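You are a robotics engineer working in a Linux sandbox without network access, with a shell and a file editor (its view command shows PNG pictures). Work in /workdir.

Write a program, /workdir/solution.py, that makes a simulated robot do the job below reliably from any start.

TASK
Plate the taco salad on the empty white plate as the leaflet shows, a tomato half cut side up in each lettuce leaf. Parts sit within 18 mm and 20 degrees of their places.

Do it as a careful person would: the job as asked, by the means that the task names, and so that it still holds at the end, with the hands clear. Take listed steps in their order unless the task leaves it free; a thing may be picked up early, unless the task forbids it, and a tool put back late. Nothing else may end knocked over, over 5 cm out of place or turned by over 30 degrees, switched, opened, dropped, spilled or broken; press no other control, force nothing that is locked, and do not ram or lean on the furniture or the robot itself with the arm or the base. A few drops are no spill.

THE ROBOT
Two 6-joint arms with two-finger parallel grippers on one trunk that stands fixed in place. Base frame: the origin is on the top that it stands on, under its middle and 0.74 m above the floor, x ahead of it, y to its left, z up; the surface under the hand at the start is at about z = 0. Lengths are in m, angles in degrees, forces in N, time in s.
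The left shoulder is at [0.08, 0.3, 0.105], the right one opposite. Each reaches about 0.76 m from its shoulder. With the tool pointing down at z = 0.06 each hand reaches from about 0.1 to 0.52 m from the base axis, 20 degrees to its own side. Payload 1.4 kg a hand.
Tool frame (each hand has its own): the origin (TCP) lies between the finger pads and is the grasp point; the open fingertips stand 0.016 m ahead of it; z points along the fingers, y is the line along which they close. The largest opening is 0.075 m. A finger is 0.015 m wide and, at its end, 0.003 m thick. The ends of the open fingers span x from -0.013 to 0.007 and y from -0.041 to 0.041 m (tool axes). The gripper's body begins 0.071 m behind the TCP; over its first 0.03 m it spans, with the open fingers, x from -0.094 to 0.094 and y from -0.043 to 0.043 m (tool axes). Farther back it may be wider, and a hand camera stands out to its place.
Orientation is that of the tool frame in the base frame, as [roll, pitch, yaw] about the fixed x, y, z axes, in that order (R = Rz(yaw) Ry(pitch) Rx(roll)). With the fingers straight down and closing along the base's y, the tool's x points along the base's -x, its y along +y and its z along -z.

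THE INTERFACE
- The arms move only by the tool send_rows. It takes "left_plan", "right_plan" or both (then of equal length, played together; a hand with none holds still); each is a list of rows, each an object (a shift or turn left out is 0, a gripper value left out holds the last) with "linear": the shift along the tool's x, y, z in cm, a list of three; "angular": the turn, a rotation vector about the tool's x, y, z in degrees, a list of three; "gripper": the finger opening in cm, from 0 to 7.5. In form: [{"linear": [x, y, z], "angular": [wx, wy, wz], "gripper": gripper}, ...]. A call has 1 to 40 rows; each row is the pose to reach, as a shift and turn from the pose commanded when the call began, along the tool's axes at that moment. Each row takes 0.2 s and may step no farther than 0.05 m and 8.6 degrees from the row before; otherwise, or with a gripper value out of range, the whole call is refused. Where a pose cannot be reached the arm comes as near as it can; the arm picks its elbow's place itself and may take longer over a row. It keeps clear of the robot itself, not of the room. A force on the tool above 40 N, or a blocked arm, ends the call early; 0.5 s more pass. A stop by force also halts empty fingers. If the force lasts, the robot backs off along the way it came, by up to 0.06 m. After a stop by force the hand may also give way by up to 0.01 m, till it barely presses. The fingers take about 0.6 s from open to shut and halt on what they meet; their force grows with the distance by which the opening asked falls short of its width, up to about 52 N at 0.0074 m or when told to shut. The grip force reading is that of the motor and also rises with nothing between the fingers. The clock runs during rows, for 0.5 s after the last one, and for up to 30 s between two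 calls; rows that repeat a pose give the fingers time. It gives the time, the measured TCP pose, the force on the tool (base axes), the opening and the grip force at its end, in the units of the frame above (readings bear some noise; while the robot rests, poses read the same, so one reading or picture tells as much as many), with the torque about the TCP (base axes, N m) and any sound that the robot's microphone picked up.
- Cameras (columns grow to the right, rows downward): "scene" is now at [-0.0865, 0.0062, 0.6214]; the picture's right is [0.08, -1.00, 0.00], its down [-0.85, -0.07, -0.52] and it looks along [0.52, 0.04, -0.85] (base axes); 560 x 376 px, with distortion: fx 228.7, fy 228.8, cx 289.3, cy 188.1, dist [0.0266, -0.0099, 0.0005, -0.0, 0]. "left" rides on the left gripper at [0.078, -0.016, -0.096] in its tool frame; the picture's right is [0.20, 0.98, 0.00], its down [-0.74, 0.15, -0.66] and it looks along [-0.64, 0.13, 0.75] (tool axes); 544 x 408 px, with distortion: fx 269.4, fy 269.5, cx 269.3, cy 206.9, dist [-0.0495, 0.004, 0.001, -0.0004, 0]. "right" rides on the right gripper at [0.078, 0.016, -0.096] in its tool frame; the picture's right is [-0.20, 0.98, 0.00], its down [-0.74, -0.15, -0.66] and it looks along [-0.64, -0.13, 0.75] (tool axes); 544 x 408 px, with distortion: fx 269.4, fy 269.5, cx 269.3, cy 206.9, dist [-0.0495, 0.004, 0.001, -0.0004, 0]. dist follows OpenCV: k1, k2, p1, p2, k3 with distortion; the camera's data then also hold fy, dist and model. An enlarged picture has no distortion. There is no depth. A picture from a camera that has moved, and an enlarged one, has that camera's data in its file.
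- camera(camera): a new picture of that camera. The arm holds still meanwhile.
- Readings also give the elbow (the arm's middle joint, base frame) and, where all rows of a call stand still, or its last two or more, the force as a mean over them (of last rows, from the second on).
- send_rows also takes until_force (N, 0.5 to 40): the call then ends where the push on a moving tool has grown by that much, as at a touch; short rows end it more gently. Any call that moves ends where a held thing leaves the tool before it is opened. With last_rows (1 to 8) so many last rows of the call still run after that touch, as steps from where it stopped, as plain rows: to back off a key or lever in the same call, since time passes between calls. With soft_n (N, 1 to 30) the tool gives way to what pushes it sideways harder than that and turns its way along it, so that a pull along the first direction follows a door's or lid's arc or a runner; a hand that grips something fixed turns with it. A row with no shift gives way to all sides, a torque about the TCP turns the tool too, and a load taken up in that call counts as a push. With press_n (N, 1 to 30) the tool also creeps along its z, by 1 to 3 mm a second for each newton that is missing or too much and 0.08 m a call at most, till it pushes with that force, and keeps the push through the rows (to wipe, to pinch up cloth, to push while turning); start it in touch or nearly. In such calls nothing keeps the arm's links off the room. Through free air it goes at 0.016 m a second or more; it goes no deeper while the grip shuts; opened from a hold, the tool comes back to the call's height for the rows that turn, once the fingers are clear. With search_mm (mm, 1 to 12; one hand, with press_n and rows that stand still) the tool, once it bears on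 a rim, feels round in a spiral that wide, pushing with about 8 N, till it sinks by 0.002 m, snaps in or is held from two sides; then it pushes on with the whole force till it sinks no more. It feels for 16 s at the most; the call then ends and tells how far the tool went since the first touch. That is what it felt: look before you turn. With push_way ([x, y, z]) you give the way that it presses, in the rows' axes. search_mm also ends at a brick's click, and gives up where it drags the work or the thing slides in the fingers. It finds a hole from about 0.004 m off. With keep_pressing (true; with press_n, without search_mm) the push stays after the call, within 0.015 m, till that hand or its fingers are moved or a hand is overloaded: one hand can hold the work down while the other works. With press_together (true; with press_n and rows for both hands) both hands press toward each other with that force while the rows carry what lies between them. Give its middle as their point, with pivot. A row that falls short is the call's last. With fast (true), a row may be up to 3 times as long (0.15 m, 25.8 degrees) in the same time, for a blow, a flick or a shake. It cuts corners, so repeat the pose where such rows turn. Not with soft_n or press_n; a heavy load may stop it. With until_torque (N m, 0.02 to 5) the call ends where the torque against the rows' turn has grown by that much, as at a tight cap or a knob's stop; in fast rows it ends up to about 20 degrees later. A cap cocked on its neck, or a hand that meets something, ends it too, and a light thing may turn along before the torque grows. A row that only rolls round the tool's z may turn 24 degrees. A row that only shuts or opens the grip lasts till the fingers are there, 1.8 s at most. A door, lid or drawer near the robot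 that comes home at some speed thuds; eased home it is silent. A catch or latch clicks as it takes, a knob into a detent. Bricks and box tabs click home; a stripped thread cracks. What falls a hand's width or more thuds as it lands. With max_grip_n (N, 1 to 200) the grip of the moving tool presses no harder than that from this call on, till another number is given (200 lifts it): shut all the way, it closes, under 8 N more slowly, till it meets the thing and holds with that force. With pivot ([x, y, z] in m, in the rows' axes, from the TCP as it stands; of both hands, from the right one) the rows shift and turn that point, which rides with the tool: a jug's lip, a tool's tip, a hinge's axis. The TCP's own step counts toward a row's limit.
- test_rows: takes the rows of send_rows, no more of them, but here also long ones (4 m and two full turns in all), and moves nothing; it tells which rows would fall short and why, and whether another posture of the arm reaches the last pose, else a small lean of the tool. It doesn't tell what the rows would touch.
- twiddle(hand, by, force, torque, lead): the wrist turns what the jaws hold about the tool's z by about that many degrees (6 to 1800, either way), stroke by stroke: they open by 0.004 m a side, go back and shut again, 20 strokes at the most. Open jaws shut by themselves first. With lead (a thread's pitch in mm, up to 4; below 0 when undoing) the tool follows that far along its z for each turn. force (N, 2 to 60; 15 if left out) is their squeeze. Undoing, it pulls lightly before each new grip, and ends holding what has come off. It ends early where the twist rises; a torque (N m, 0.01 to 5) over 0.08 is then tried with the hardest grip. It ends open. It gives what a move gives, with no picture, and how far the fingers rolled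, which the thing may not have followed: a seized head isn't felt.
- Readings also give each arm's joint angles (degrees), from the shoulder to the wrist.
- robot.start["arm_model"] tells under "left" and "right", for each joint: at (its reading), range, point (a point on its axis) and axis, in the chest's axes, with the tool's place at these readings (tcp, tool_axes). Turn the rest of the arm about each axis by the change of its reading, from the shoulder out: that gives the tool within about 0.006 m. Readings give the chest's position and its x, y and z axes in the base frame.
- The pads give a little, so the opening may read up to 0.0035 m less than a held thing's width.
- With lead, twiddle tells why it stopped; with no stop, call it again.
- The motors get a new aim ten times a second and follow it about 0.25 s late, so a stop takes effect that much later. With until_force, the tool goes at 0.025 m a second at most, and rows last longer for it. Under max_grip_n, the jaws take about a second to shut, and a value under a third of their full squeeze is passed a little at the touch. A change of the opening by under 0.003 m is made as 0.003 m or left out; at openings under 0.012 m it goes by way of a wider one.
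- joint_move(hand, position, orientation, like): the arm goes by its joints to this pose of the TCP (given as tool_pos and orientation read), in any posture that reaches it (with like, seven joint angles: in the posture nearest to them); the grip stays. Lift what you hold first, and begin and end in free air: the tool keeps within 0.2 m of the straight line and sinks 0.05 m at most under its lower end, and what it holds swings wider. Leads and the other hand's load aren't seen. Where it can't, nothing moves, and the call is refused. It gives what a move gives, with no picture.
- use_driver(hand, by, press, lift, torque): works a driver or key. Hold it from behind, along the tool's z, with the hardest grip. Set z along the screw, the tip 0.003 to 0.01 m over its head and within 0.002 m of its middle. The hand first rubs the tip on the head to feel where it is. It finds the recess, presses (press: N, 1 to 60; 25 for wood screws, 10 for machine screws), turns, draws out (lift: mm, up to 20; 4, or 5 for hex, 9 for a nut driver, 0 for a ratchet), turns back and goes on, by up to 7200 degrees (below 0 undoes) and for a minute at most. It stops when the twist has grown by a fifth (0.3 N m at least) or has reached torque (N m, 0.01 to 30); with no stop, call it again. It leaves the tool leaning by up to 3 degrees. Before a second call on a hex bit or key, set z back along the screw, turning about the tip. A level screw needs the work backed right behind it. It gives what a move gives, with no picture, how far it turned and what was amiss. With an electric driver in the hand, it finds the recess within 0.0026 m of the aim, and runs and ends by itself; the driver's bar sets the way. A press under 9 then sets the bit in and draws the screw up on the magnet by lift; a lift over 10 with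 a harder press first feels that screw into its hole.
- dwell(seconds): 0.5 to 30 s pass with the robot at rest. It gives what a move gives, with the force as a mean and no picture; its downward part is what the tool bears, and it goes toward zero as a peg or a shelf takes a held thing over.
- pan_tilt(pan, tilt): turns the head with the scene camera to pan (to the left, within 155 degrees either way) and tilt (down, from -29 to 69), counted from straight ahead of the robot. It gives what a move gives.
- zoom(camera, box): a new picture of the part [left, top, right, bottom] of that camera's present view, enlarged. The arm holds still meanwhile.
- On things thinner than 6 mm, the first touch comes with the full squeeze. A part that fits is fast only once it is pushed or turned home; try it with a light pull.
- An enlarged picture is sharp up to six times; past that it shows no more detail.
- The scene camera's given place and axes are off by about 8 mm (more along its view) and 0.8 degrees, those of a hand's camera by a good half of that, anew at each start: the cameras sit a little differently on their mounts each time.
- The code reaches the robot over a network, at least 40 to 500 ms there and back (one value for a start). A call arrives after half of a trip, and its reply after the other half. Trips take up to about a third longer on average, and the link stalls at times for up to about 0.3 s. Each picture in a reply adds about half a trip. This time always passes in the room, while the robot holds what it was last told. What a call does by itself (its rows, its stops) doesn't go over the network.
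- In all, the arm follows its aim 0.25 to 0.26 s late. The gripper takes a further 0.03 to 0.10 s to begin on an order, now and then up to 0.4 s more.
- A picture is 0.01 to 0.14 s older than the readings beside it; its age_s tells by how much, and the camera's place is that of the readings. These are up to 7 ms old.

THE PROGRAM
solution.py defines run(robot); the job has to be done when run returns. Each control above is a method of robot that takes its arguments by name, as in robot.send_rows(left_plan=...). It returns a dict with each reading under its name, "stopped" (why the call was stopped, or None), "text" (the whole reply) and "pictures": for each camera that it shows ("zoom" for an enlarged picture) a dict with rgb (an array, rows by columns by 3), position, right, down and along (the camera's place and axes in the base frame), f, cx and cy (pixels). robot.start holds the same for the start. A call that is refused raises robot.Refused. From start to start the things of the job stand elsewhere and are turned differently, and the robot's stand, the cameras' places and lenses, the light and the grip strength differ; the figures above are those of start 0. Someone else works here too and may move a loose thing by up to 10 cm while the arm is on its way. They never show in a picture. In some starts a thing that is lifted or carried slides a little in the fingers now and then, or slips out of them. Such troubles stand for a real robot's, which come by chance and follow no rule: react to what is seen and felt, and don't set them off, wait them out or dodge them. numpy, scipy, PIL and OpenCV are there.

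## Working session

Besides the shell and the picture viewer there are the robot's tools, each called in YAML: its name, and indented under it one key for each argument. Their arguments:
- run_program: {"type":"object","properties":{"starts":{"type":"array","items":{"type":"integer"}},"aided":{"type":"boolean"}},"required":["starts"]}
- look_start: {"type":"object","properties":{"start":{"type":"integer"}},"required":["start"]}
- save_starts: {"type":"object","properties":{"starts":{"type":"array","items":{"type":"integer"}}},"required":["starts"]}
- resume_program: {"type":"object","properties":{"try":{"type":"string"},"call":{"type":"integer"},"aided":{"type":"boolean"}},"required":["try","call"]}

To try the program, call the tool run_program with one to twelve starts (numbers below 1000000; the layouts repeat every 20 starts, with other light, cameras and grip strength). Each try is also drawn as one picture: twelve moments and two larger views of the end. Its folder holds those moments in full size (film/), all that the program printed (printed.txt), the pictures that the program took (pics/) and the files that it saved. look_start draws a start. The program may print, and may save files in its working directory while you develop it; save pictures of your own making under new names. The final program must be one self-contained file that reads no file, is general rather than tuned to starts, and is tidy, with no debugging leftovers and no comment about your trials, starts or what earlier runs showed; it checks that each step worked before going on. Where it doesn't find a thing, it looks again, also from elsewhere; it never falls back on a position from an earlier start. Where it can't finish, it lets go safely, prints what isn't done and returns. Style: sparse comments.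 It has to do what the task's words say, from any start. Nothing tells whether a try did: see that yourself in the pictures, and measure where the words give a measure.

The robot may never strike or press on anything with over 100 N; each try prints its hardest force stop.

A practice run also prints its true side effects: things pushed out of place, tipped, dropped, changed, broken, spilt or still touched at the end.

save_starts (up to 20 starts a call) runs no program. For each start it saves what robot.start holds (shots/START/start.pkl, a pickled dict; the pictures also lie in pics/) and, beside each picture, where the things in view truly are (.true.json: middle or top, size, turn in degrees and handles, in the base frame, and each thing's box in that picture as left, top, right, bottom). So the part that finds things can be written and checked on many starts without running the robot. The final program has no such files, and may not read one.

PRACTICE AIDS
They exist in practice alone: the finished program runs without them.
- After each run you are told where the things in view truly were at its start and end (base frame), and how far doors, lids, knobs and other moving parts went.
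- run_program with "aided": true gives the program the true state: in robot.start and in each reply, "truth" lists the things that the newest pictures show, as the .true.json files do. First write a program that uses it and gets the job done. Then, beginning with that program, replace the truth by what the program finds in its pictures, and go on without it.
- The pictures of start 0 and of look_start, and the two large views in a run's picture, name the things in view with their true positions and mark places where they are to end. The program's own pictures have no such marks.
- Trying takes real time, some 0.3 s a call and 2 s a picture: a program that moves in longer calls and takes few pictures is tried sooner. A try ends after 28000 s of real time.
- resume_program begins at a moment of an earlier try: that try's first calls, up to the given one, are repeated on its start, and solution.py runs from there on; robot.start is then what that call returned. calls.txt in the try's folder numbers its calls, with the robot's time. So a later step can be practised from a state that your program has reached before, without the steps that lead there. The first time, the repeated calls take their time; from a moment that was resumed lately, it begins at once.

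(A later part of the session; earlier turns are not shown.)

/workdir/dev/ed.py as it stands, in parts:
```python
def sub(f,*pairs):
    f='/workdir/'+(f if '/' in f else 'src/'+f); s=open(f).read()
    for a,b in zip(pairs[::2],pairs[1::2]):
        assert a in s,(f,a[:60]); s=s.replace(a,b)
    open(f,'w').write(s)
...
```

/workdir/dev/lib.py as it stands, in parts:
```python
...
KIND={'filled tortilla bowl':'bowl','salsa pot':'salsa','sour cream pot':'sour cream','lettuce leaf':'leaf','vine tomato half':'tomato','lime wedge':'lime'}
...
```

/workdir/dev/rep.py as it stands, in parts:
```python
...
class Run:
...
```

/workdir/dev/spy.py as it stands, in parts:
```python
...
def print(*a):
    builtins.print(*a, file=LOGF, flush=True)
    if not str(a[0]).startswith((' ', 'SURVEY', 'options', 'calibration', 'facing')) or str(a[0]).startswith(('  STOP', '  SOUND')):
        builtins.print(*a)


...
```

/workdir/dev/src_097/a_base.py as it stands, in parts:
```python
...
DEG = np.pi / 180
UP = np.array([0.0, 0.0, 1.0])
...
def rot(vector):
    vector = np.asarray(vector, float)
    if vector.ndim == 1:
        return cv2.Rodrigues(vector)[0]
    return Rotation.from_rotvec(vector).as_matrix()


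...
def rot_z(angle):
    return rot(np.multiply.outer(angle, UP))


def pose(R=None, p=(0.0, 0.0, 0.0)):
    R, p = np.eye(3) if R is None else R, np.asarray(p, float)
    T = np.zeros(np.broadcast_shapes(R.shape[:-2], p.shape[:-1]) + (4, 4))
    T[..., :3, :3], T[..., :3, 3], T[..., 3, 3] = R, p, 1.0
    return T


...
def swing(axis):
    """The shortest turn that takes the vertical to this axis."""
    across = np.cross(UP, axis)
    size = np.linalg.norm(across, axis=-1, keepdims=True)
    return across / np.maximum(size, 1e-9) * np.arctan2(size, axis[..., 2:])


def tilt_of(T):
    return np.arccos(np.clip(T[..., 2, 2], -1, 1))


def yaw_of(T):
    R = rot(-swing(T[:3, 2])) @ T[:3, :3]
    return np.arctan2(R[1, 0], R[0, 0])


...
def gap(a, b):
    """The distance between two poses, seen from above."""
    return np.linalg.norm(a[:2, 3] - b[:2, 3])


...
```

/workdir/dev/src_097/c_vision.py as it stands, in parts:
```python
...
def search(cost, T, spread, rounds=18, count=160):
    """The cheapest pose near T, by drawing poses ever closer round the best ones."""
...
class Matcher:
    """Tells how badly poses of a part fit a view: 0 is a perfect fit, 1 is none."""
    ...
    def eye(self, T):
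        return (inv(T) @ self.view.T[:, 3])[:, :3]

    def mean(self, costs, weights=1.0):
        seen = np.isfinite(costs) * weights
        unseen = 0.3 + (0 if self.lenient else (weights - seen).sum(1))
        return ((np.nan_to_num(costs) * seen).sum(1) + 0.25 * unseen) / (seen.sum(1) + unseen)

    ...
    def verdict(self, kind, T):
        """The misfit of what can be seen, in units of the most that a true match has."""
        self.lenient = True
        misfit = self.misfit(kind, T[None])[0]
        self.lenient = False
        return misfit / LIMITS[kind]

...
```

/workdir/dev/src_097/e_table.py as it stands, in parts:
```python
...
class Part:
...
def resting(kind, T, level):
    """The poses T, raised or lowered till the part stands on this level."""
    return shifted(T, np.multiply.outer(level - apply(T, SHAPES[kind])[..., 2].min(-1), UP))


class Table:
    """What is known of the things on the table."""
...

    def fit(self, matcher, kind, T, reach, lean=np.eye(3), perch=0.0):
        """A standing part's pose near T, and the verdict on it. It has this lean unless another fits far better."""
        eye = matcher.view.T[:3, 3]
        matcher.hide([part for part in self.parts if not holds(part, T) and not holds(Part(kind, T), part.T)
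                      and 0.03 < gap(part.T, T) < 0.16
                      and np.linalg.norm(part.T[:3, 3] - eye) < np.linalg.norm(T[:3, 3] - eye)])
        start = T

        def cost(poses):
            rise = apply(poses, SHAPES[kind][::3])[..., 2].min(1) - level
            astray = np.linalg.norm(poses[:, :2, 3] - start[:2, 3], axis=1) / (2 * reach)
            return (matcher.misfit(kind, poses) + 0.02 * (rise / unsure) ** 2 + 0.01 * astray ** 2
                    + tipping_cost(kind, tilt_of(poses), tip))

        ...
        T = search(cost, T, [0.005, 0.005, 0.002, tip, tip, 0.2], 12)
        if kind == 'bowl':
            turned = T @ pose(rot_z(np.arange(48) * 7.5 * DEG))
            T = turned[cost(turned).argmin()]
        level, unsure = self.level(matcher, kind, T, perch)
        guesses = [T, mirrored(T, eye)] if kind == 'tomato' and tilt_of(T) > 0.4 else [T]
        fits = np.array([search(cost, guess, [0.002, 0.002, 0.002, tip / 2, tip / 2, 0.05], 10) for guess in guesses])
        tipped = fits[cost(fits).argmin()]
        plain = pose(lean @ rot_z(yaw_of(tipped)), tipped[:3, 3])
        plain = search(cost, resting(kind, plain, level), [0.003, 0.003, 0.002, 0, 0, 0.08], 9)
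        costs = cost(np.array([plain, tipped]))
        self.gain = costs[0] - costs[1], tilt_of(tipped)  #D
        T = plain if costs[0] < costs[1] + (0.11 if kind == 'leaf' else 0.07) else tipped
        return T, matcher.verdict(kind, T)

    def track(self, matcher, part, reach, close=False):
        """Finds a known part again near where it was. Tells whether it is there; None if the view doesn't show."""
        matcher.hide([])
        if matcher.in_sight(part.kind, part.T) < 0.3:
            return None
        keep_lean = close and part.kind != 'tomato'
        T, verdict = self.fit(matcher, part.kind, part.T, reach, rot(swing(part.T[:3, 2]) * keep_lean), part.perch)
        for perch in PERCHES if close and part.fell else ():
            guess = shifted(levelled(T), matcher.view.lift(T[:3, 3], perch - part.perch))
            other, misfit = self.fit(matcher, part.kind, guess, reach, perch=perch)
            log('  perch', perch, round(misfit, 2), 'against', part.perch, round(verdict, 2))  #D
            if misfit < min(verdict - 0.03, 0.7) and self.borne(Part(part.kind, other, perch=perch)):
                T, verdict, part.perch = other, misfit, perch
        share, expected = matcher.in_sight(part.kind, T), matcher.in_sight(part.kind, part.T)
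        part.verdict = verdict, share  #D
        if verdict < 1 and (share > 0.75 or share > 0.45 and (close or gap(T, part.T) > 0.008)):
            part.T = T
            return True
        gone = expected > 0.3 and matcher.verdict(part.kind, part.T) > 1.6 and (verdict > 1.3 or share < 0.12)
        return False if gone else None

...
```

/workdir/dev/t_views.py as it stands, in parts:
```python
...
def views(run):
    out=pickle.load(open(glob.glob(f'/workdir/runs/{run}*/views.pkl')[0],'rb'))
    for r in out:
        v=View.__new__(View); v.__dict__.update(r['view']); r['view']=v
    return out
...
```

```bash
cd /workdir/dev; cat t_views.py; echo ------; cat t_tilt.py; echo ------; cat t_hover.py; echo -----; cat spy.py; echo -----; cat mkresume.py; cat probes/one.py; echo ----; cat probes/stuck.py; echo ---; cat ed.py
```

```text
from lib import *
def views(run):
    out=pickle.load(open(glob.glob(f'/workdir/runs/{run}*/views.pkl')[0],'rb'))
    for r in out:
        v=View.__new__(View); v.__dict__.update(r['view']); r['view']=v
    return out
def mask_of(M,k): return None if k=='bowl' else M.masks[OUTLINES[k] if k in OUTLINES else LIPS[k][0]]
def crop(v,kind,Ts,txt,mask=None,S=240):
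    px=v.project(Part(kind,Ts[0]).points); c=px.mean(0); r=max(np.ptp(px,axis=0).max()*0.8,10); k=S/2/r
    A=np.array([[k,0,S/2-c[0]*k],[0,k,S/2-c[1]*k]])
    im=cv2.warpAffine(np.ascontiguousarray(v.rgb),A,(S,S)); im=(255*(im/255)**.75).astype(np.uint8)
    if mask is not None:
        m=cv2.warpAffine(mask.astype(np.uint8)*255,A,(S,S))>127
        cv2.drawContours(im,cv2.findContours(m.astype(np.uint8),cv2.RETR_LIST,cv2.CHAIN_APPROX_NONE)[0],-1,(255,255,0),1)
    for T,col in zip(Ts,[(255,0,255),(0,255,255)]):
        sh=RIM if kind=='bowl' else POT_LIPS[0] if kind in LIPS else SHAPES[kind]
        p=(v.project(apply(T,sh))@A[:,:2].T+A[:,2]).astype(np.int32)
        cv2.polylines(im,[p if kind=='bowl' else cv2.convexHull(p)],True,col,1)
    cv2.putText(im,txt,(2,12),0,.45,(255,255,255),1); return im
if __name__=='__main__':
    V=views(sys.argv[1]); ims=[]
    for i,r in enumerate(V):
        if (r['label'] in sys.argv[2].split(',') or str(i) in sys.argv[2].split(',')) and (len(sys.argv)<4 or r['kind'][:4] in sys.argv[3]):
            M=Matcher(r['view'],r['T'][:3,3])
            ims.append(crop(r['view'],r['kind'],[r['T'],r['before']],f"{i} {r['label']} n{r['n']} {r['side'][0]}",mask_of(M,r['kind'])))
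    sheet(ims[:24],6,(240,240))
------
from rep import *
from multiprocessing import Pool
import lib; lib.VERB=0
RUNS=[d.split('/')[3] for d in sorted(glob.glob('/workdir/runs/0[78][079]_*/views.pkl'))]
def one(name):
    r=Run(name); out=[]; last=None
    for x in views(name):
        if x['label']!='hover' or x['kind']!='tomato': continue
        tr=min([q for q in x['truth'] if KIND.get(q['name'])==x['kind']] or [None],key=lambda q:np.linalg.norm(np.array(q['centre'])-x['T'][:3,3]) if q else 0)
        if tr is None or np.linalg.norm(np.array(tr['centre'])-x['T'][:3,3])>0.028: continue
        n,plate,parts=[p for p in r.parts if p[0]<x['n']][-1]
        t=Table(None); t.plate=plate; t.parts=[Part(*p) for p in parts if gap(p[1],x['before'])>0.015 or p[0]!=x['kind']]
        p=Part(x['kind'],x['before']); s=t.track(Matcher(x['view'],p.T[:3,3]),p,0.012,True)
        out.append((name,x['n'],tr['tilt'],p.verdict[0],tilt_of(p.T)/DEG-tr['tilt'],(p.T[2,3]-tr['centre'][2])*1e3))
    return out
if __name__=='__main__':
    res=sum(Pool(2).map(one,RUNS),[]); pickle.dump(res,open('/tmp/tilt_%s.pkl'%sys.argv[1],'wb'))
    a=np.array([x[2:] for x in res])
    for m in (a[:,0]<8,a[:,0]>=8):
        b=a[m]; print(len(b),'v %.2f p95 %.2f tilt err %.1f +- %.1f >9: %d z %.1f +- %.1f'%(b[:,1].mean(),np.percentile(b[:,1],95),b[:,2].mean(),b[:,2].std(),(abs(b[:,2])>9).sum(),b[:,3].mean(),b[:,3].std()))
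    print([(x[0][4:],x[1],x[2],round(x[4])) for x in res if abs(x[4])>9])
------
from rep import *
from multiprocessing import Pool
import lib; lib.VERB=0
from t_cal2 import RUNS
def one(name):
    r=Run(name); out=[]
    for x in views(name):
        if x['label']!='hover': continue
        tr=min([q for q in x['truth'] if KIND.get(q['name'])==x['kind']] or [None],key=lambda q:np.linalg.norm(np.array(q['centre'])-x['T'][:3,3]) if q else 0)
        if tr is None or np.linalg.norm(np.array(tr['centre'])-x['T'][:3,3])>0.028: continue
        n,plate,parts=[p for p in r.parts if p[0]<x['n']][-1]
        row=[]
        for extra in EXTRA:
            t=Table(None); t.plate=plate; t.parts=[Part(*p) for p in parts if gap(p[1],x['before'])>0.015 or p[0]!=x['kind']]
            t.level=lambda *a,t=t:(lambda l,u:(l,np.hypot(u,extra)))(*Table.level(t,*a))
            p=Part(x['kind'],x['before']); s=t.track(Matcher(x['view'],p.T[:3,3]),p,0.012,True)
            row.append((p.verdict[0],tilt_of(p.T)/DEG-tr['tilt'],(p.T[2,3]-tr['centre'][2])*1e3))
        out.append((name,x['n'],x['kind'],x['side'],row))
    return out
EXTRA=[0.005]
if __name__=='__main__':
    res=sum(Pool(os.cpu_count()).map(one,RUNS),[]); pickle.dump(res,open('/tmp/hover.pkl','wb'))
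    for k in STOCK:
        a=np.array([x[4] for x in res if x[2]==k])
        print(k,len(a),*[f"| v {a[:,j,0].mean():.2f} p95 {np.percentile(a[:,j,0],95):.2f} tilt>9: {(abs(a[:,j,1])>9).sum()} z {a[:,j,2].mean():.1f}±{a[:,j,2].std():.1f}" for j in range(len(EXTRA))])
    for x in res:
        if (x[0],x[1]) in (('070_start53',277),('070_start53',474),('070_start55',203),('070_start55',209),('070_start57',259)): print(x[:4],np.round(x[4],2).tolist())
-----


import pickle, time, atexit
VIEWS = []
import builtins
LOGF = open('log.txt', 'w')


def print(*a):
    builtins.print(*a, file=LOGF, flush=True)
    if not str(a[0]).startswith((' ', 'SURVEY', 'options', 'calibration', 'facing')) or str(a[0]).startswith(('  STOP', '  SOUND')):
        builtins.print(*a)


def score(things, facing):
    plate = np.array([t for t in things if t['name'] == 'serving plate'][0]['centre'])
    out = []
    for step in STEPS:
        for kind, b in step:
            a = facing + (b or 0) * DEG
            spot = plate + (b is not None) * CIRCLE * heading(np.array(a))
            c = [t for t in things if KIND.get(t['name']) == kind]
            if not c:
                out.append(kind[:3] + '?')
                continue
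            t = min(c, key=lambda t: np.linalg.norm((t['centre'] - spot)[:2]))
            turn = wrap(t['yaw'] - (a + FACING[kind]) / DEG, 180 if kind == 'leaf' else 360) if kind in FACING else None
            out.append(f"{kind[:3]}{np.linalg.norm((t['centre'] - spot)[:2]) * 1e3:.0f}" + (f"/{turn:.0f}" if turn is not None else '') + (f"t{t['tilt']}" if t.get('tilt', 0) > 3 else ''))
    return ' '.join(out)


def keep_view(label, view, part, before, arm):
    VIEWS.append(dict(label=label, view=dict(view.__dict__), kind=part.kind, T=part.T, before=before, tool=arm.tool, width=arm.width, side=arm.side, truth=TRUE['things'], n=TRUE['robot'].n))


np.set_printoptions(linewidth=200, suppress=True, precision=1, legacy='1.25')
VERB = 1
TRUE = {'things': [], 'robot': None, 'calls': []}
KIND = {'filled tortilla bowl': 'bowl', 'salsa pot': 'salsa', 'sour cream pot': 'sour cream', 'lettuce leaf': 'leaf', 'vine tomato half': 'tomato', 'lime wedge': 'lime'}


def log(*a, level=1):
    if level <= VERB:
        print(*[np.round(x, 2) if isinstance(x, tuple) and x and isinstance(x[0], float) and 0 else ('(%.2f %.2f)' % x if isinstance(x, tuple) and x and isinstance(x[0], (float, np.floating)) else x) for x in a])


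class Spy:
    def __init__(self, robot):
        self.r, self.start, self.Refused = robot, robot.start, robot.Refused
        self.n = 0
        TRUE['robot'] = self

    def __getattr__(self, name):
        def call(**k):
            reply = getattr(self.r, name)(**k)
            self.n += 1
            if reply.get('truth') and reply.get('pictures'):
                TRUE['things'] = reply['truth']
            if reply.get('stopped'):
                print('  STOP', self.n, reply['stopped'])
            for line in reply['text'].split('\n'):
                if 'sound' in line or 'heard' in line:
                    print('  SOUND', self.n, line)
            TRUE['calls'].append((name, k, {a: b for a, b in reply.items() if a != 'text'}))
            return reply
        return call


def truth_of(part):
    near = [t for t in TRUE['things'] if KIND.get(t['name']) == part.kind]
    if not near:
        return ''
    t = min(near, key=lambda t: np.linalg.norm(np.array(t['centre']) - part.T[:3, 3]))
    return f"| err {(part.T[:3, 3] - t['centre']) * 1e3} yaw {wrap(yaw_of(part.T) / DEG - t['yaw'], 180):.0f} ttilt {t['tilt']} z {t['centre'][2]}"


def report(cook):
    t = cook.table
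    out = []
    for place in cook.tries:
        p = cook.occupant(place, 2)
        if p:
            out.append(f"{place[0][:3]}{cook.fault(p, place)*10:.0f}/{p.verdict[0]*10:.0f}")
    TRUE.setdefault('parts', []).append((TRUE['robot'].n, t.plate, [(p.kind, p.T) for p in t.parts]))
    worst = max(t.parts, key=lambda p: p.verdict[0])
    print('SURVEY', TRUE['robot'].n, len(t.parts), t.missing() or '', 'worst', worst.kind, round(worst.verdict[0], 2), ' '.join(out))


def final(cook):
    atexit.unregister(final)
    pickle.dump(VIEWS, open('views.pkl', 'wb'))
    pickle.dump((dict(TRUE['robot'].start), TRUE['calls'], TRUE.get('parts'), cook.head.seat, cook.head.white, cook.table.leaflet, cook.table.facing, [(a.offsets, a.seat, a.white) for a in cook.arms]), open('calls.pkl', 'wb'))
    print('FINAL tries', {k: round(v, 1) for k, v in cook.tries.items() if v > 1.3}, 'cpu', round(time.process_time()))
    if TRUE['things'] and cook.table.facing is not None:
        cook.head.look()
        print('SCORE', score(TRUE['things'], round(cook.table.facing / (15 * DEG)) * 15 * DEG))


def slant(tool):
    return round(np.degrees(np.arccos(min(1, -tool[2, 2]))))
-----
"""usage: mkresume.py RUN probe.py [prefix] -> solution.py that restores RUN's calibration and calls probe(cook)"""
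import pickle,glob,sys,base64,zlib,os
os.system('/workdir/build.sh')
d=glob.glob(f'/workdir/runs/{sys.argv[1]}')[0]
st,calls,parts,seat,white,leaflet,facing,arms=pickle.load(open(d+'/calls.pkl','rb'))
for p in st['pictures'].values(): p['rgb']=p['rgb']*0
blob=base64.b64encode(zlib.compress(pickle.dumps((st,parts[-1][1],seat,white,leaflet,facing,arms))))
src=open('/workdir/solution.py').read()
src+=f'''
BLOB={blob!r}
{sys.argv[3] if len(sys.argv)>3 else ''}
def run(robot):
    import base64,zlib
    st,plate,seat,white,leaflet,facing,arms=pickle.loads(zlib.decompress(base64.b64decode(BLOB)))
    robot=Spy(robot); robot.start=st
    cook=Cook(robot); atexit.register(final,cook)
    now=robot.dwell(seconds=0.5)
    for a,c in zip(cook.arms,arms):
        a.offsets,a.seat,a.white=c; a.take(now); a.aim=a.read; a.trail=[a.aim]
    t=cook.table; cook.head.seat,cook.head.white,t.leaflet,t.facing,t.plate=seat,white,leaflet,facing,plate
    cook.prepare=lambda:None
    probe(cook)
    final(cook)
'''+open(sys.argv[2]).read()
open('/workdir/solution.py','w').write(src)

def probe(cook):
    global STEPS, VERB
    VERB = 2
    del STEPS[3:]
    try:
        cook.work()
        cook.park()
    except Trouble as t:
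        print('gave up', t)
----

CAMS=[{'position': [0.0014, -0.1842, 0.1989], 'right': [-0.4497, 0.8747, 0.1811], 'down': [0.8419, 0.3473, 0.4132], 'along': [0.2985, 0.3382, -0.8924], 'f': 744.2, 'cx': 326.2, 'cy': 342.6, 'age_s': 0.048}, {'position': [0.0414, -0.206, 0.1943], 'right': [-0.976, 0.1656, 0.1417], 'down': [0.2149, 0.8408, 0.4969], 'along': [-0.0368, 0.5155, -0.8561], 'f': 676.2, 'cx': 312.6, 'cy': 364.0, 'age_s': 0.037}, {'position': [-0.032, -0.2452, 0.1323], 'right': [-0.8316, 0.303, -0.4653], 'down': [-0.2553, 0.5357, 0.8049], 'along': [0.4932, 0.7881, -0.3682], 'f': 578.9, 'cx': 123.8, 'cy': 463.1, 'age_s': 0.024}]
def probe(cook):
    global VERB
    VERB = 2
    del STEPS[3:]
    for a in cook.arms: a.parked, a.trail = True, [a.aim]
    cook.table.survey()
    arm = cook.arms[1]
    for c in CAMS:
        T = arm.reckon(pose(rot(rotvec(np.array([c['right'], c['down'], c['along']]).T)), c['position']) @ inv(arm.mount))
        print('goal', T[:3, 3] * 1e3, slant(T), arm.chain.inverse(T) / DEG, arm.move(*cook.way_above(arm, shifted(T, -0.06 * UP))))
    print(arm.move(shifted(T, -0.02 * UP), speed=0.05))
    arm.look()
    try:
        cook.park()
        print('parked')
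        cook.work()
        cook.park()
    except Trouble as t:
        print('gave up', t)
---
def sub(f,*pairs):
    f='/workdir/'+(f if '/' in f else 'src/'+f); s=open(f).read()
    for a,b in zip(pairs[::2],pairs[1::2]):
        assert a in s,(f,a[:60]); s=s.replace(a,b)
    open(f,'w').write(s)
def cut(f,a,b,new):
    f='/workdir/'+(f if '/' in f else 'src/'+f); s=open(f).read(); i=s.index(a); j=s.index(b,i) if b else len(s); open(f,'w').write(s[:i]+new+s[j:])
```

```bash
cd /workdir; cat src/c_vision.py; ls runs/102_start334; grep -n -E "hover|options|shut|put|looking" runs/102_start334/log.txt | head -60
```

```text
# ------------------------------------------------------------------ shapes

def lime_skin(along, arc):
    x, turn = (v.ravel() for v in np.meshgrid(along, arc))
    radius = 0.0245 * np.sqrt(1 - (x / 0.029) ** 2)
    normals = np.stack([x * 0.64, radius * np.cos(turn), radius * np.sin(turn)], 1)
    return np.stack([x, normals[:, 1] - 0.012, normals[:, 2] - 0.012], 1), normals / 0.024


def lime_flesh():
    side = np.array([[x, -0.012, z] for x in np.linspace(-0.016, 0.016, 5) for z in (-0.009, -0.002, 0.004)])
    ends = np.array([[x, y, z] for x in (-0.021, 0.021) for y, z in ((-0.009, -0.009), (-0.009, 0), (0, -0.009))])
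    normals = [[0, -1, 0]] * len(side) + [[0, 0, -1]] * len(side) + (np.sign(ends) * [1, 0, 0]).tolist()
    return np.vstack([side, side[:, [0, 2, 1]], ends]), np.array(normals)


def patch(z, *radii):
    points = np.vstack([ring(radius, z, count=12) for radius in radii])
    return points, np.tile(UP, (len(points), 1))


def tomato_red():
    face, up = patch(0.008, 0.0135)
    skin = np.vstack([ring(np.cos(t), -np.sin(t), count=8) for t in (0.3, 0.7, 1.1)])
    return np.vstack([face, 0.008 * UP + 0.0135 * skin]), np.vstack([up, skin])


RIM = ring(0.0548 + 0.0042 * np.cos(np.arange(80) * np.pi / 5), 0.0265, count=80)
POT = np.vstack([ring(0.0225, 0.015, count=24), ring(0.0215, -0.015, count=24)])
POT_LIPS = ring(0.0221, 0.015, count=32), ring(0.0194, 0.0148, count=32)
SHAPES = {
    'bowl': np.vstack([RIM, ring(0.047, 0.0), ring(0.032, -0.027)]),
    'leaf': np.vstack([ring(0.0424, 0.0103, 0.0231, 40), ring(0.037, -0.002, 0.0205, 24),
                       ring(0.022, -0.0105, 0.012, 12)]),
    'tomato': np.vstack([ring(0.0153, 0.008, count=32),
                         *(ring(0.0146 * np.cos(t), 0.008 - 0.0164 * np.sin(t), count=20)
                           for t in (0.3, 0.6, 0.9, 1.2, 1.5))]),
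    'sour cream': POT,
    'salsa': POT,
    'lime': np.vstack([lime_skin(np.linspace(-0.021, 0.021, 11), np.linspace(0, np.pi / 2, 8))[0],
                       [[-0.021, -0.012, -0.012], [0.021, -0.012, -0.012]]]),
}
OUTLINES = {'leaf': 'leafy', 'lime': 'leafy', 'tomato': 'ripe'}
BLEED = 0.00035
LIPS = {'salsa': ('dark', 'ripe'), 'sour cream': ('blue', 'blue')}
MARKS = {
    'leaf': [('leafy', patch(0.002, 0.006, 0.015))],
    'lime': [('skin', lime_skin(np.linspace(-0.017, 0.017, 5), np.linspace(0.2, 1.37, 5))), ('flesh', lime_flesh())],
    'tomato': [('core', patch(0.008, 0.0015)), ('red', tomato_red())],
    'salsa': [('black', patch(0.015, 0.0212)), ('ripe', patch(0.012, 0.006, 0.014))],
    'sour cream': [('blue', patch(0.015, 0.0212)), ('white', patch(0.012, 0.006, 0.014))],
}
LIMITS = {'bowl': 0.48, 'leaf': 0.28, 'lime': 0.2, 'tomato': 0.4, 'salsa': 0.36, 'sour cream': 0.28}


# ------------------------------------------------------------------ vision

WAYS = ring(1, 0, count=28)[:, :2].astype(np.float32)
RANDOM = np.random.default_rng(0)


def grown(mask, by):
    size = 2 * max(int(round(by)), 0) + 1
    return cv2.dilate(mask.astype(np.uint8), cv2.getStructuringElement(cv2.MORPH_ELLIPSE, (size, size))) > 0


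def shrunk(mask, by):
    return ~grown(~mask, by)


def filled(mask):
    mask = mask.astype(np.uint8)
    contours = cv2.findContours(mask, cv2.RETR_EXTERNAL, cv2.CHAIN_APPROX_SIMPLE)[0]
    return cv2.drawContours(mask, contours, -1, 1, -1) > 0


def blobs(mask, least=1):
    count, labels, stats, _ = cv2.connectedComponentsWithStats(mask.astype(np.uint8))
    return [labels == i for i in range(1, count) if stats[i, cv2.CC_STAT_AREA] >= least]


def touching(mask, seeds):
    labels = cv2.connectedComponents(mask.astype(np.uint8))[1]
    return np.isin(labels, labels[seeds & mask])


def depth_inside(mask):
    return cv2.distanceTransform(mask.astype(np.uint8), cv2.DIST_L2, cv2.DIST_MASK_PRECISE)


def blurred(field, sigma):
    return cv2.GaussianBlur(field.astype(np.float32), (0, 0), max(sigma, 0.5))


def sample(field, pixels):
    flat = pixels.reshape(-1, pixels.shape[-2], 2).astype(np.float32)
    return cv2.remap(field, flat, None, cv2.INTER_LINEAR, borderValue=np.nan).reshape(pixels.shape[:-1])


def colours(view, scale):
    """Masks of the colours that tell the things apart; scale is in pixels a metre."""
    balanced = blurred(view.rgb, 0.0003 * scale) / view.white.astype(np.float32)
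    hue, sat, value = cv2.split(cv2.cvtColor(balanced, cv2.COLOR_RGB2HSV))
    hue = np.where(hue > 320, hue - 360, hue)
    green = (hue > np.where(sat > 0.55, 47, 57)) & (hue < 150) & (value > 0.1) & ~view.blocked
    green &= sat > np.interp(value, (0.1, 0.2, 0.3, 0.6), (0.75, 0.45, 0.38, 0.17))
    lit = (value > 0.2) & ~view.blocked
    browns = hue[lit & (sat > 0.4) & (hue < 50) & ~grown(lit & (sat > 0.55) & (hue < 24), 0.006 * scale)]
    # From close by, red is taken to reach nearly up to the browns round it: a cut face seen aslant looks orange.
    close = view.T[2, 3] < 0.35 and len(browns) > 500
    red = lit & (sat > 0.55) & (hue < (np.clip(np.percentile(browns, 1) - 6, 24, 28) if close else 24))
    pink = lit & (sat > 0.24) & (hue < 19)
    glare = (np.abs(hue) < 14) & (sat > 0.09) & (sat < 0.55) & (value > 0.9) & ~view.blocked
    ripe = filled(touching(red | pink | glare, red | glare & pink))
    pale = blurred(balanced[..., 2] / (balanced[..., 0] + 0.01), 0.0007 * scale)
    skin = green & (sat > 0.7) & (hue > 72)
    nested = grown(touching(ripe, grown(green, 0.003 * scale)), 0.0015 * scale)
    return {
        'green': green,
        'leafy': filled(green | nested),
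        'lit leafy': filled(green & (value > 0.18) | nested),
        'skin': skin,
        'flesh': green & ~skin,
        'red': red | glare,
        'ripe': ripe,
        'scarlet': red & (hue > 10.5) & (sat > 0.7),
        'core': shrunk(ripe, 0.001 * scale) & (pale > np.percentile(pale[red] if red.any() else 1, 25) + 0.08),
        'blue': (hue > 190) & (hue < 250) & (sat > 0.25) & (value > 0.08),
        'dark': (balanced[..., 1] < 0.18) | ripe,
        'black': ~red & (value < 0.3),
        'meat': blurred(balanced[..., 1], 0.001 * scale) < 0.25,
        'white': (sat < 0.24) & (value > 0.3),
        'wood': (hue > 26) & (hue < 50) & (sat > 0.4),
    }


def search(cost, T, spread, rounds=18, count=160):
    """The cheapest pose near T, by drawing poses ever closer round the best ones."""
    mean, cover, spread = np.zeros(6), np.eye(6), np.array(spread)
    for _ in range(rounds):
        drawn = RANDOM.multivariate_normal(mean, cover, count, method='cholesky')
        best = drawn[np.argsort(cost(nudged(T, drawn * spread)))[:count // 8]]
        cover = 0.35 * cover + 0.65 * (best - mean).T @ (best - mean) / len(best) + 1e-8 * np.eye(6)
        mean = best.mean(0)
    return nudged(T, mean * spread)


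class Matcher:
    """Tells how badly poses of a part fit a view: 0 is a perfect fit, 1 is none."""

    def __init__(self, view, near):
        self.view, self.lenient = view, False
        self.scale = view.focal[0] / max((near - view.T[:3, 3]) @ view.T[:3, 2], 0.05)
        self.masks = colours(view, self.scale)
        red, green, blue = cv2.split(np.log(blurred(view.rgb, 0.0004 * self.scale) + 4))
        self.whole = {'tan': red - blue, 'light': red + green}
        self.hide([])

    def hide(self, parts):
        """Leaves out what these parts cover."""
        self.hidden, self.fields = self.view.blocked.copy(), {}
        for part in parts:
            self.hidden |= grown(self.view.cover(part.points), 0.001 * self.scale)

    def field(self, name):
        """The distance into a mask in metres; not a number where the view is blocked."""
        if name not in self.whole:
            mask = self.masks[name]
            signed = np.where(mask, depth_inside(mask) - 0.5, 0.5 - depth_inside(~mask)) / self.scale
            self.whole[name] = np.clip(signed, -1, 1)
        if name not in self.fields:
            self.fields[name] = np.where(self.hidden, np.nan, self.whole[name]).astype(np.float32)
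        return self.fields[name]

    def at(self, name, T, points):
        return sample(self.field(name), self.view.project(apply(T, points)))

    def eye(self, T):
        return (inv(T) @ self.view.T[:, 3])[:, :3]

    def mean(self, costs, weights=1.0):
        seen = np.isfinite(costs) * weights
        unseen = 0.3 + (0 if self.lenient else (weights - seen).sum(1))
        return ((np.nan_to_num(costs) * seen).sum(1) + 0.25 * unseen) / (seen.sum(1) + unseen)

    def in_sight(self, kind, T):
        """The share of the part that this view would show."""
        return np.isfinite(self.at('light', T, SHAPES[kind])).mean(-1)

    def verdict(self, kind, T):
        """The misfit of what can be seen, in units of the most that a true match has."""
        self.lenient = True
        misfit = self.misfit(kind, T[None])[0]
        self.lenient = False
        return misfit / LIMITS[kind]

    def misfit(self, kind, T):
        if kind == 'bowl':
            return self.bowl_misfit(T)
        off, weights = self.lip_offsets(kind, T) if kind in LIPS else self.outline_offsets(kind, T)
        total = self.mean(np.tanh(np.hypot(off, 0.0003) / 0.003) - 0.1, weights)
        for name, (points, normals) in MARKS[kind]:
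            rays = self.eye(T)[:, None] - points
            facing = np.clip(3 * (rays * normals).sum(2) / np.linalg.norm(rays, axis=2) - 0.3, 0, 1)
            total += 0.25 * self.mean(0.5 - 0.5 * np.tanh(self.at(name, T, points) / 0.0007 + 0.5), facing)
        return total

    def outline_offsets(self, kind, T):
        pixels = self.view.project(apply(T, SHAPES[kind])).astype(np.float32)
        corners = np.take_along_axis(pixels, (pixels @ WAYS.T).argmax(1)[..., None], 1)
        sides = np.roll(corners, 1, 1) - corners
        lengths = np.tile(np.linalg.norm(sides, axis=2), 3) + 1e-6
        outline = np.hstack([corners + share * sides for share in (0.1, 0.5, 0.9)])
        off = sample(self.field(OUTLINES[kind]), outline) - BLEED
        if OUTLINES[kind] == 'leafy':
            # Very dark green may as well be the part's shadow.
            off = np.minimum(off, np.maximum(sample(self.field('lit leafy'), outline) - BLEED, 0.2 * off))
        return off, lengths / lengths.mean(1, keepdims=True)

    def lip_offsets(self, kind, T):
        """A pot's lip shows its outer edge on the far side and its inner edge on the near side."""
        outer, inner = (self.at(name, T, points) for name, points in zip(LIPS[kind], POT_LIPS))
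        towards = self.eye(T)[:, :2] / np.linalg.norm(self.eye(T)[:, :2], axis=1, keepdims=True)
        return np.where(towards @ POT_LIPS[0][:, :2].T > 0.007, inner, outer), 1.0

    def bowl_misfit(self, T):
        eye = self.eye(T)[:, None]

        def open_to_view(points):
            crossing = points + (eye - points) * (0.0265 - points[:, 2:]) / (eye[..., 2:] - points[:, 2:])
            return np.clip((0.052 - np.linalg.norm(crossing[..., :2], axis=2)) / 0.004, 0, 1)

        filling = np.vstack([ring(radius, 0.003, count=24) for radius in (0.024, 0.034, 0.041)])
        lettuce = filling[:48][filling[:48, 0] > 0.004] + 0.009 * UP
        meat = filling[filling[:, 0] < -0.008] + 0.002 * UP
        inside = lambda name, points: 0.5 + 0.5 * np.tanh(self.at(name, T, points) / 0.002)
        total = 0.3 * self.mean(np.abs(open_to_view(lettuce) - inside('green', lettuce)))
        total += 0.3 * self.mean(np.abs(open_to_view(meat) - inside('meat', meat)))
        total += 0.3 * self.mean(np.maximum(inside('meat', RIM), inside('green', RIM)))
        if self.lenient:
            total += 0.4 * np.maximum(self.mean(1 - inside('meat', meat), open_to_view(meat)) - 0.4, 0)
            shown = self.mean(open_to_view(filling) * np.maximum(inside('meat', filling), inside('green', filling)))
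            self.shown = shown  #D
            total += 3 * np.maximum(0.2 - shown, 0)
        pixels = self.view.project(apply(T, RIM))
        along = np.roll(pixels, -1, 1) - np.roll(pixels, 1, 1)
        across = along[..., ::-1] * [-1, 1] * self.scale / (np.linalg.norm(along, axis=2, keepdims=True) + 1e-9)
        beside = lambda name, by: sample(self.field(name), pixels + across * by)
        step = sum(beside('tan', -by) - beside('tan', by) for by in (0.0015, 0.004))
        ridge = 2 * beside('light', 0) - beside('light', 0.0025) - beside('light', -0.0025)
        rays = eye - RIM
        skyline = np.clip(2.5 - (rays[..., :2] * RIM[:, :2]).sum(2) / (0.011 * rays[..., 2]), 0, 1)
        total += 0.3 * self.mean(0.5 - 0.5 * np.tanh(step / 0.6), skyline)
        return total + 0.3 * self.mean(0.5 - 0.5 * np.tanh(ridge / 0.6))
calls.pkl
calls.txt
film
film.png
log.txt
pics
printed.txt
solution.py
views.pkl
41:options [(7.2, 68, 'l', False), (44.7, 68, 'r', False)]
66:the left arm finds no way with the tomato; looking again
68:options [(11.5, 68, 'r', True), (24.6, 68, 'l', True)]
80:  hover tomato True (0.03 1.00) shift [ 0.2 -4.6  1.6] z 1.7 tilt 17 | err [-0.9 -6.9  0.2] yaw 33 ttilt 40 z 0.01
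81:  hover tomato True (0.09 1.00) shift [-1.   3.9  1.9] z 2.9 tilt 36 | err [-2.   1.6  2.1] yaw 20 ttilt 40 z 0.01
82:  hover tomato True (0.17 1.00) shift [-2.5 -4.6  1.6] z 5.3 tilt 0 | err [-3.5 -6.9  3.7] yaw 11 ttilt 40 z 0.01
83:the tomato does not show clearly; looking again
85:options [(34.9, 68, 'l', False), (54.9, 68, 'r', False)]
110:the left arm finds no way with the tomato; looking again
112:options [(35.3, 68, 'l', False), (55.1, 68, 'r', False)]
137:the left arm finds no way with the tomato; looking again
139:options [(16.8, 68, 'r', True), (58.7, 68, 'r', False)]
140:  hover tomato True (0.02 1.00) shift [-0.7 -4.6  1.3] z 2.0 tilt 15 | err [-1.7 -6.8  0.4] yaw -19 ttilt 40 z 0.01
142:  hover tomato True (0.08 1.00) shift [0.3 3.9 1.6] z 2.7 tilt 36 | err [-0.8  1.7  2. ] yaw -35 ttilt 40 z 0.01
143:  hover tomato True (0.15 1.00) shift [-3.6 -4.3  1. ] z 4.7 tilt 0 | err [-4.7 -6.5  3. ] yaw -25 ttilt 40 z 0.01
144:the tomato does not show clearly; looking again
146:options [(17.0, 68, 'r', True), (41.1, 68, 'l', True)]
147:  hover tomato True (0.03 1.00) shift [-0.4 -4.7  0.8] z 1.6 tilt 16 | err [-1.6 -6.8  0.1] yaw -34 ttilt 40 z 0.01
148:  hover tomato True (0.08 1.00) shift [0.5 3.8 1.8] z 2.7 tilt 36 | err [-0.7  1.7  1.9] yaw -34 ttilt 40 z 0.01
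149:  hover tomato True (0.16 1.00) shift [-3.7 -4.1  1.1] z 4.7 tilt 0 | err [-4.9 -6.2  3. ] yaw -43 ttilt 40 z 0.01
150:the tomato does not show clearly; looking again
152:options [(16.9, 68, 'r', True), (42.2, 68, 'l', True)]
153:  hover tomato True (0.02 1.00) shift [-0.2 -4.5  1.1] z 2.0 tilt 15 | err [-1.4 -6.6  0.4] yaw -62 ttilt 40 z 0.01
154:  hover tomato True (0.08 1.00) shift [-0.2  3.8  1.4] z 2.6 tilt 36 | err [-1.4  1.7  1.9] yaw -66 ttilt 40 z 0.01
164:  hover tomato True (0.03 1.00) shift [1.3 2.1 1.1] z 3.6 tilt 37 | err [0.1 0.  2.9] yaw -65 ttilt 40 z 0.01
168:  shut True 0.028 4.7 tilt 21 opening 52 elbow 142
177:  put (0.11 1.00) [-1.3  1.2  3.3] yaw -30 tilt 0 | err [-5.3 -1.2  3.7] yaw -76 ttilt 0 z 0.008
179:options [(3.1, 68, 'l', False), (44.5, 68, 'r', False)]
180:  hover tomato True (0.03 1.00) shift [-2.8  2.1  1.8] z 2.2 tilt 0 | err [-6.8  0.3  2.6] yaw -83 ttilt 0 z 0.008
183:  shut True 0.0293 1.4 tilt 0 opening 52 elbow 123
193:  put (0.11 1.00) [ 4.1 -4.4 -2.2] yaw -46 tilt 0 | err [-4.8 -1.8 -1.8] yaw -70 ttilt 0 z 0.017
```

```bash
cd /workdir/dev; cat lib.py rep.py | head -80; ls /workdir/runs/*/views.pkl | wc -l; ls /workdir/runs/*/views.pkl | cut -d/ -f4 | cut -d_ -f1 | uniq -c | tr '\n' ' '; nproc; df -h /workdir | tail -1; sed -n 1,110p ../src/a_base.py
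```

```text
import pickle,glob,sys,os
for _f in sorted(glob.glob('/workdir/src/[a-y]_*.py')): exec(compile(open(_f).read(),_f,'exec'))
VERB=1
def log(*a,level=1):
    if level<=VERB: print(*a)
np.set_printoptions(linewidth=200,suppress=True,precision=1,legacy='1.25')
def load(run): return pickle.load(open(glob.glob(f'/workdir/runs/{run}*/rec.pkl')[0],'rb'))
def sheet(ims,cols,size,name='/tmp/a.png'):
    ims=[cv2.resize(np.ascontiguousarray(i[...,::-1]),size,interpolation=cv2.INTER_AREA) for i in ims]
    while len(ims)%cols: ims.append(ims[0]*0)
    cv2.imwrite(name,np.vstack([np.hstack(ims[i:i+cols]) for i in range(0,len(ims),cols)]))
class FakeRobot:
    def __init__(s,st): s.start=st
RUNS=['006_start0']+['007_start%d'%s for s in (1,2,7,9,12,14,15,16,17)]
def loadr(run): return pickle.load(open(f'/workdir/runs/{run}/rec.pkl','rb'))
def white(rec,st,cam):
    r=[r for r in rec if r['cam']==cam and r['what'] in('all','calib')][0]
    v=View(r['pic']); m=v.cover(ring(0.08,0)+np.array(st['truth'][0]['centre']))&(v.rgb.max(2)>70)
    return np.median(v.rgb[m],0)
KIND={'filled tortilla bowl':'bowl','salsa pot':'salsa','sour cream pot':'sour cream','lettuce leaf':'leaf','vine tomato half':'tomato','lime wedge':'lime'}
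def calibrated(run):
    """views with calibrated poses, truth shifted into the calibration's frame"""
    st,rec=loadr(run); seat,c=pickle.load(open(f'/tmp/cal_{run}.pkl','rb'))
    arms={s:Arm(FakeRobot(st),s) for s in c}; full=View(rec[0]['pic']); out=[]
    for r in rec:
        v=View(r['pic'])
        if r['cam']=='scene': v.T=full.given@seat@inv(full.given)@v.given
        else:
            a=arms[r['cam']]; v.tool=a.true_pose(r['read'],c[a.side][0]); v.T=v.tool@c[a.side][1]@inv(r['read'])@v.given
        v.white=white(rec,st,r['cam']); r['view']=v
    return st,rec
from t_views import *
class Run:
    def __init__(s,name):
        s.dir=sorted(glob.glob(f'/workdir/runs/{name}')or glob.glob(f'/workdir/runs/{name}*'))[0]
        s.start,s.calls,s.parts,s.seat,s.white,s.leaflet,s.facing,arms=pickle.load(open(s.dir+'/calls.pkl','rb'))
        s.arms=[Arm(FakeRobot(s.start),side) for side in('left','right')]
        for a,c in zip(s.arms,arms): a.offsets,a.seat,a.white=c
    def head(s,n):
        """view of call n (1-based)"""
        full=[View(c[2]['pictures']['scene']) for c in s.calls[:n] if c[0]=='camera' and c[1]['camera']=='scene'][-1]
        v=View(list(s.calls[n-1][2]['pictures'].values())[0],s.white); v.T=full.given@s.seat@inv(full.given)@v.given; return v
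    def survey(s,k):
        n,plate,parts=s.parts[k]; i=n
        while s.calls[i-1][0]=='zoom': i-=1
        return [s.head(j) for j in range(i,n+1)],plate,[Part(*p) for p in parts]
def overlay(v,parts,mask=None,k=1.5):
    im=cv2.resize(np.ascontiguousarray(v.rgb),None,fx=k,fy=k,interpolation=cv2.INTER_CUBIC)
    if mask is not None: cv2.drawContours(im,cv2.findContours(cv2.resize(mask.astype(np.uint8),None,fx=k,fy=k,interpolation=cv2.INTER_NEAREST),cv2.RETR_LIST,cv2.CHAIN_APPROX_NONE)[0],-1,(255,255,0),1)
    for p in parts: cv2.polylines(im,[cv2.convexHull(np.clip((v.project(p.points)+.5)*k,-5000,5000).astype(np.int32))],True,(255,0,255),1)
    return im
99
      2 011       2 012       1 042       2 044       1 045       5 046       1 058       1 059       1 061       1 062       4 064       7 069       6 070       1 073       1 075       1 076      11 077       1 078       8 079       6 080      10 081       3 083       4 084       4 085       4 086       4 092       1 094       1 096       1 098       1 099       1 100       1 101       1 102 2
/dev/vda        252G   13G   69G  16% /
"""Plates the taco salad as the leaflet shows."""
import contextlib
import copy

import cv2
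import numpy as np
from scipy.optimize import least_squares
from scipy.spatial.transform import Rotation

DEG = np.pi / 180
UP = np.array([0.0, 0.0, 1.0])
DOWN = np.diag([-1.0, 1.0, -1.0])


# ---------------------------------------------------------------- geometry

def rot(vector):
    vector = np.asarray(vector, float)
    if vector.ndim == 1:
        return cv2.Rodrigues(vector)[0]
    return Rotation.from_rotvec(vector).as_matrix()


def rotvec(matrix):
    return Rotation.from_matrix(matrix).as_rotvec()


def rot_z(angle):
    return rot(np.multiply.outer(angle, UP))


def pose(R=None, p=(0.0, 0.0, 0.0)):
    R, p = np.eye(3) if R is None else R, np.asarray(p, float)
    T = np.zeros(np.broadcast_shapes(R.shape[:-2], p.shape[:-1]) + (4, 4))
    T[..., :3, :3], T[..., :3, 3], T[..., 3, 3] = R, p, 1.0
    return T


def inv(T):
    return np.linalg.inv(T)


def apply(T, points):
    moved = points @ T[..., :3, :3].swapaxes(-1, -2)
    return moved + (T[:3, 3] if T.ndim == 2 else T[..., None, :3, 3])


def shifted(T, by):
    return pose(p=by) @ T


def nudged(T, x):
    """T shifted by x[:3] and turned about its own origin by x[3:6], both in base axes."""
    return pose(rot(x[..., 3:6]) @ T[:3, :3], T[:3, 3] + x[..., :3])


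def wrap(angle, period=2 * np.pi):
    return (angle + period / 2) % period - period / 2


def heading(angle):
    return np.stack([np.cos(angle), np.sin(angle), np.zeros_like(angle)], -1)


def swing(axis):
    """The shortest turn that takes the vertical to this axis."""
    across = np.cross(UP, axis)
    size = np.linalg.norm(across, axis=-1, keepdims=True)
    return across / np.maximum(size, 1e-9) * np.arctan2(size, axis[..., 2:])


def tilt_of(T):
    return np.arccos(np.clip(T[..., 2, 2], -1, 1))


def yaw_of(T):
    R = rot(-swing(T[:3, 2])) @ T[:3, :3]
    return np.arctan2(R[1, 0], R[0, 0])


def levelled(T):
    return pose(rot_z(yaw_of(T)), T[:3, 3])


def turn_from(T, poses):
    return 0.0 if T is None else np.linalg.norm(rotvec(poses[..., :3, :3] @ T[:3, :3].T), axis=-1)


def gap(a, b):
    """The distance between two poses, seen from above."""
    return np.linalg.norm(a[:2, 3] - b[:2, 3])


def ring(a, z, b=None, count=48):
    t = np.linspace(0, 2 * np.pi, count, endpoint=False)
    return np.stack([a * np.cos(t), (a if b is None else b) * np.sin(t), np.full(count, z)], 1)


class View:
    """A picture with its camera's lens and pose."""
    height_doubt = 0  #D

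    def __init__(self, picture, white=None):
        self.rgb, self.white = picture['rgb'], white
        self.size = np.array(self.rgb.shape[1::-1])
        self.focal = np.array([picture['f'], picture.get('fy', picture['f'])])
        self.centre = np.array([picture['cx'], picture['cy']])
        self.dist = np.array(picture.get('dist', np.zeros(5)), float)
        axes = np.array([picture['right'], picture['down'], picture['along']]).T
        self.given = self.T = pose(rot(rotvec(axes)), picture['position'])
```

```bash
cd /workdir/dev; cat > t_tilt.py <<'EOF'
from rep import *
from multiprocessing import Pool
import lib; lib.VERB=0
RUNS=[d.split('/')[3] for d in sorted(glob.glob('/workdir/runs/0[789]?_*/views.pkl')+glob.glob('/workdir/runs/1??_*/views.pkl'))]
def one(name):
    out=[]
    try: r=Run(name); V=views(name)
    except Exception as e: return out
    for x in V:
        if x['label'] not in ('hover','put') or x['kind']!='tomato' or not x['truth']: continue
        if x['label']=='put': continue
        tr=min([q for q in x['truth'] if KIND.get(q['name'])==x['kind']] or [None],key=lambda q:np.linalg.norm(np.array(q['centre'])-x['T'][:3,3]) if q else 0)
        if tr is None or np.linalg.norm(np.array(tr['centre'])-x['T'][:3,3])>0.028: continue
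        prev=[p for p in r.parts or [] if p[0]<x['n']]
        if not prev: continue
        n,plate,parts=prev[-1]
        if not hasattr(x['view'],'height_doubt') or x['view'].height_doubt==0: x['view'].height_doubt=0.005
        t=Table(None); t.plate=plate; t.parts=[Part(*p) for p in parts if gap(p[1],x['before'])>0.015 or p[0]!=x['kind']]
        p=Part(x['kind'],x['before']); s=t.track(Matcher(x['view'],p.T[:3,3]),p,0.012,True)
        out.append((name,x['n'],tr['tilt'],p.verdict[0],tilt_of(p.T)/DEG-tr['tilt'],(p.T[2,3]-tr['centre'][2])*1e3,np.linalg.norm((p.T[:3,3]-tr['centre'])[:2])*1e3,tilt_of(x['before'])/DEG-tr['tilt']))
    return out
if __name__=='__main__':
    res=sum(Pool(2).map(one,RUNS),[]); pickle.dump(res,open('/tmp/tilt_%s.pkl'%sys.argv[1],'wb'))
    a=np.array([x[2:] for x in res])
    for m in (a[:,0]<8,a[:,0]>=8):
        b=a[m]; print(len(b),'v %.2f p95 %.2f tilt err %.1f +- %.1f >9: %d z %.1f +- %.1f xy %.1f prior>9: %d'%(b[:,1].mean(),np.percentile(b[:,1],95),b[:,2].mean(),b[:,2].std(),(abs(b[:,2])>9).sum(),b[:,3].mean(),b[:,3].std(),b[:,4].mean(),(abs(b[:,5])>9).sum()))
    print([(x[0][:3]+x[0][9:],x[1],x[2],round(x[4]),round(x[7])) for x in res if abs(x[4])>9])
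EOF
time python t_tilt.py base
```

```text
69 v 0.06 p95 0.10 tilt err 0.0 +- 0.0 >9: 0 z 0.2 +- 2.8 xy 7.5 prior>9: 1
63 v 0.31 p95 0.85 tilt err -45.0 +- 54.0 >9: 33 z -1.5 +- 4.6 xy 8.5 prior>9: 30
[('085127', 262, 165, -165, -165), ('085127', 293, 169, -142, -111), ('085127', 296, 169, -119, -145), ('085127', 299, 169, -143, -119), ('085127', 308, 169, -124, -112), ('085127', 311, 169, -122, -124), ('085127', 346, 167, -110, -119), ('085127', 349, 167, -110, -110), ('085127', 352, 167, -130, -113), ('085127', 361, 167, -108, -117), ('085127', 409, 169, -113, -123), ('085127', 1135, 129, -72, -72), ('085127', 1178, 168, -113, -115), ('085127', 1181, 168, -125, -117), ('085127', 1184, 168, -117, -124), ('085127', 1201, 168, -109, -131), ('085127', 1204, 168, -127, -113), ('085127', 1207, 168, -113, -125), ('085127', 1224, 168, -108, -114), ('085127', 1227, 168, -110, -108), ('085127', 1230, 168, -121, -110), ('085128', 296, 38, -16, 5), ('085129', 295, 14, -14, -14), ('085129', 298, 14, -14, -14), ('086130', 662, 36, 14, 14), ('086130', 730, 10, -10, 15), ('102334', 65, 40, -23, -5), ('102334', 73, 40, -26, -4), ('102334', 138, 40, -25, -5), ('102334', 147, 40, -40, -4), ('102334', 158, 40, -24, -5), ('102334', 166, 40, -40, -4), ('102334', 177, 40, -25, -4)]
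real	0m21.637s
user	0m27.038s
sys	0m3.428s
```

```bash
cd /workdir/dev; cat > e.py <<'EOF'
from ed import *
sub('e_table.py',
'''    def fit(self, matcher, kind, T, reach, lean=np.eye(3), perch=0.0):
        """A standing part's pose near T, and the verdict on it. It has this lean unless another fits far better."""
''','''    def fit(self, matcher, kind, T, reach, axes=(UP,), perch=0.0):
        """A standing part's pose near T, and the verdict on it. It has one of these axes unless another fits far better."""
''',
'''        plain = pose(lean @ rot_z(yaw_of(tipped)), tipped[:3, 3])
        plain = search(cost, resting(kind, plain, level), [0.003, 0.003, 0.002, 0, 0, 0.08], 9)
        costs = cost(np.array([plain, tipped]))
        self.gain = costs[0] - costs[1], tilt_of(tipped)  #D
        T = plain if costs[0] < costs[1] + (0.11 if kind == 'leaf' else 0.07) else tipped
''','''        guesses = resting(kind, pose(rot(swing(np.array(axes))) @ rot_z(yaw_of(tipped)), tipped[:3, 3]), level)
        fits = np.array([search(cost, guess, [0.003, 0.003, 0.002, 0, 0, 0.08], 9) for guess in guesses])
        plain = fits[cost(fits).argmin()]
        costs = cost(np.array([plain, tipped]))
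        T = plain if costs[0] < costs[1] + (0.11 if kind == 'leaf' else 0.07) else tipped
''',
'''        keep_lean = close and part.kind != 'tomato'
        T, verdict = self.fit(matcher, part.kind, part.T, reach, rot(swing(part.T[:3, 2]) * keep_lean), part.perch)
''','''        axes = [part.T[:3, 2]] * close + [UP] * (part.kind == 'tomato' or not close)
        T, verdict = self.fit(matcher, part.kind, part.T, reach, axes, part.perch)
''')
EOF
python e.py; grep -n "gain" *.py ../src/*.py | head; time python t_tilt.py axes
```

```text
e.py:11:        self.gain = costs[0] - costs[1], tilt_of(tipped)  #D
final_082.py:810:    """Where the tips of the open fingers show against the plate, given the camera's pose in the tool frame."""
final_082.py:991:        """Finds a known part again near where it was. Tells whether it is there; None if the view doesn't show."""
final_082.py:1646:        # Inside a leaf the fingers open higher up, where they don't push against its ends.
final_082.py:1731:                print(f'{trouble}; looking again')
final_093.py:820:    """Where the tips of the open fingers show against the plate, given the camera's pose in the tool frame."""
final_093.py:1010:        """Finds a known part again near where it was. Tells whether it is there; None if the view doesn't show."""
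final_093.py:1683:        # Inside a leaf the fingers open higher up, where they don't push against its ends.
final_093.py:1769:                print(f'{trouble}; looking again')
final_097.py:820:    """Where the tips of the open fingers show against the plate, given the camera's pose in the tool frame."""
69 v 0.06 p95 0.10 tilt err 0.0 +- 0.0 >9: 0 z 0.2 +- 2.8 xy 7.5 prior>9: 1
63 v 0.31 p95 0.86 tilt err -41.3 +- 55.9 >9: 25 z -1.0 +- 4.7 xy 8.3 prior>9: 30
[('085127', 262, 165, -165, -165), ('085127', 293, 169, -143, -111), ('085127', 296, 169, -119, -145), ('085127', 299, 169, -142, -119), ('085127', 308, 169, -125, -112), ('085127', 311, 169, -122, -124), ('085127', 346, 167, -111, -119), ('085127', 349, 167, -111, -110), ('085127', 352, 167, -128, -113), ('085127', 361, 167, -107, -117), ('085127', 409, 169, -112, -123), ('085127', 1135, 129, -72, -72), ('085127', 1178, 168, -107, -115), ('085127', 1181, 168, -124, -117), ('085127', 1184, 168, -119, -124), ('085127', 1201, 168, -109, -131), ('085127', 1204, 168, -127, -113), ('085127', 1207, 168, -115, -125), ('085127', 1224, 168, -108, -114), ('085127', 1227, 168, -110, -108), ('085127', 1230, 168, -121, -110), ('085129', 295, 14, -14, -14), ('085129', 298, 14, -14, -14), ('086130', 662, 36, 14, 14), ('086130', 730, 10, -10, 15)]
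real	0m22.122s
user	0m35.870s
sys	0m2.010s
```

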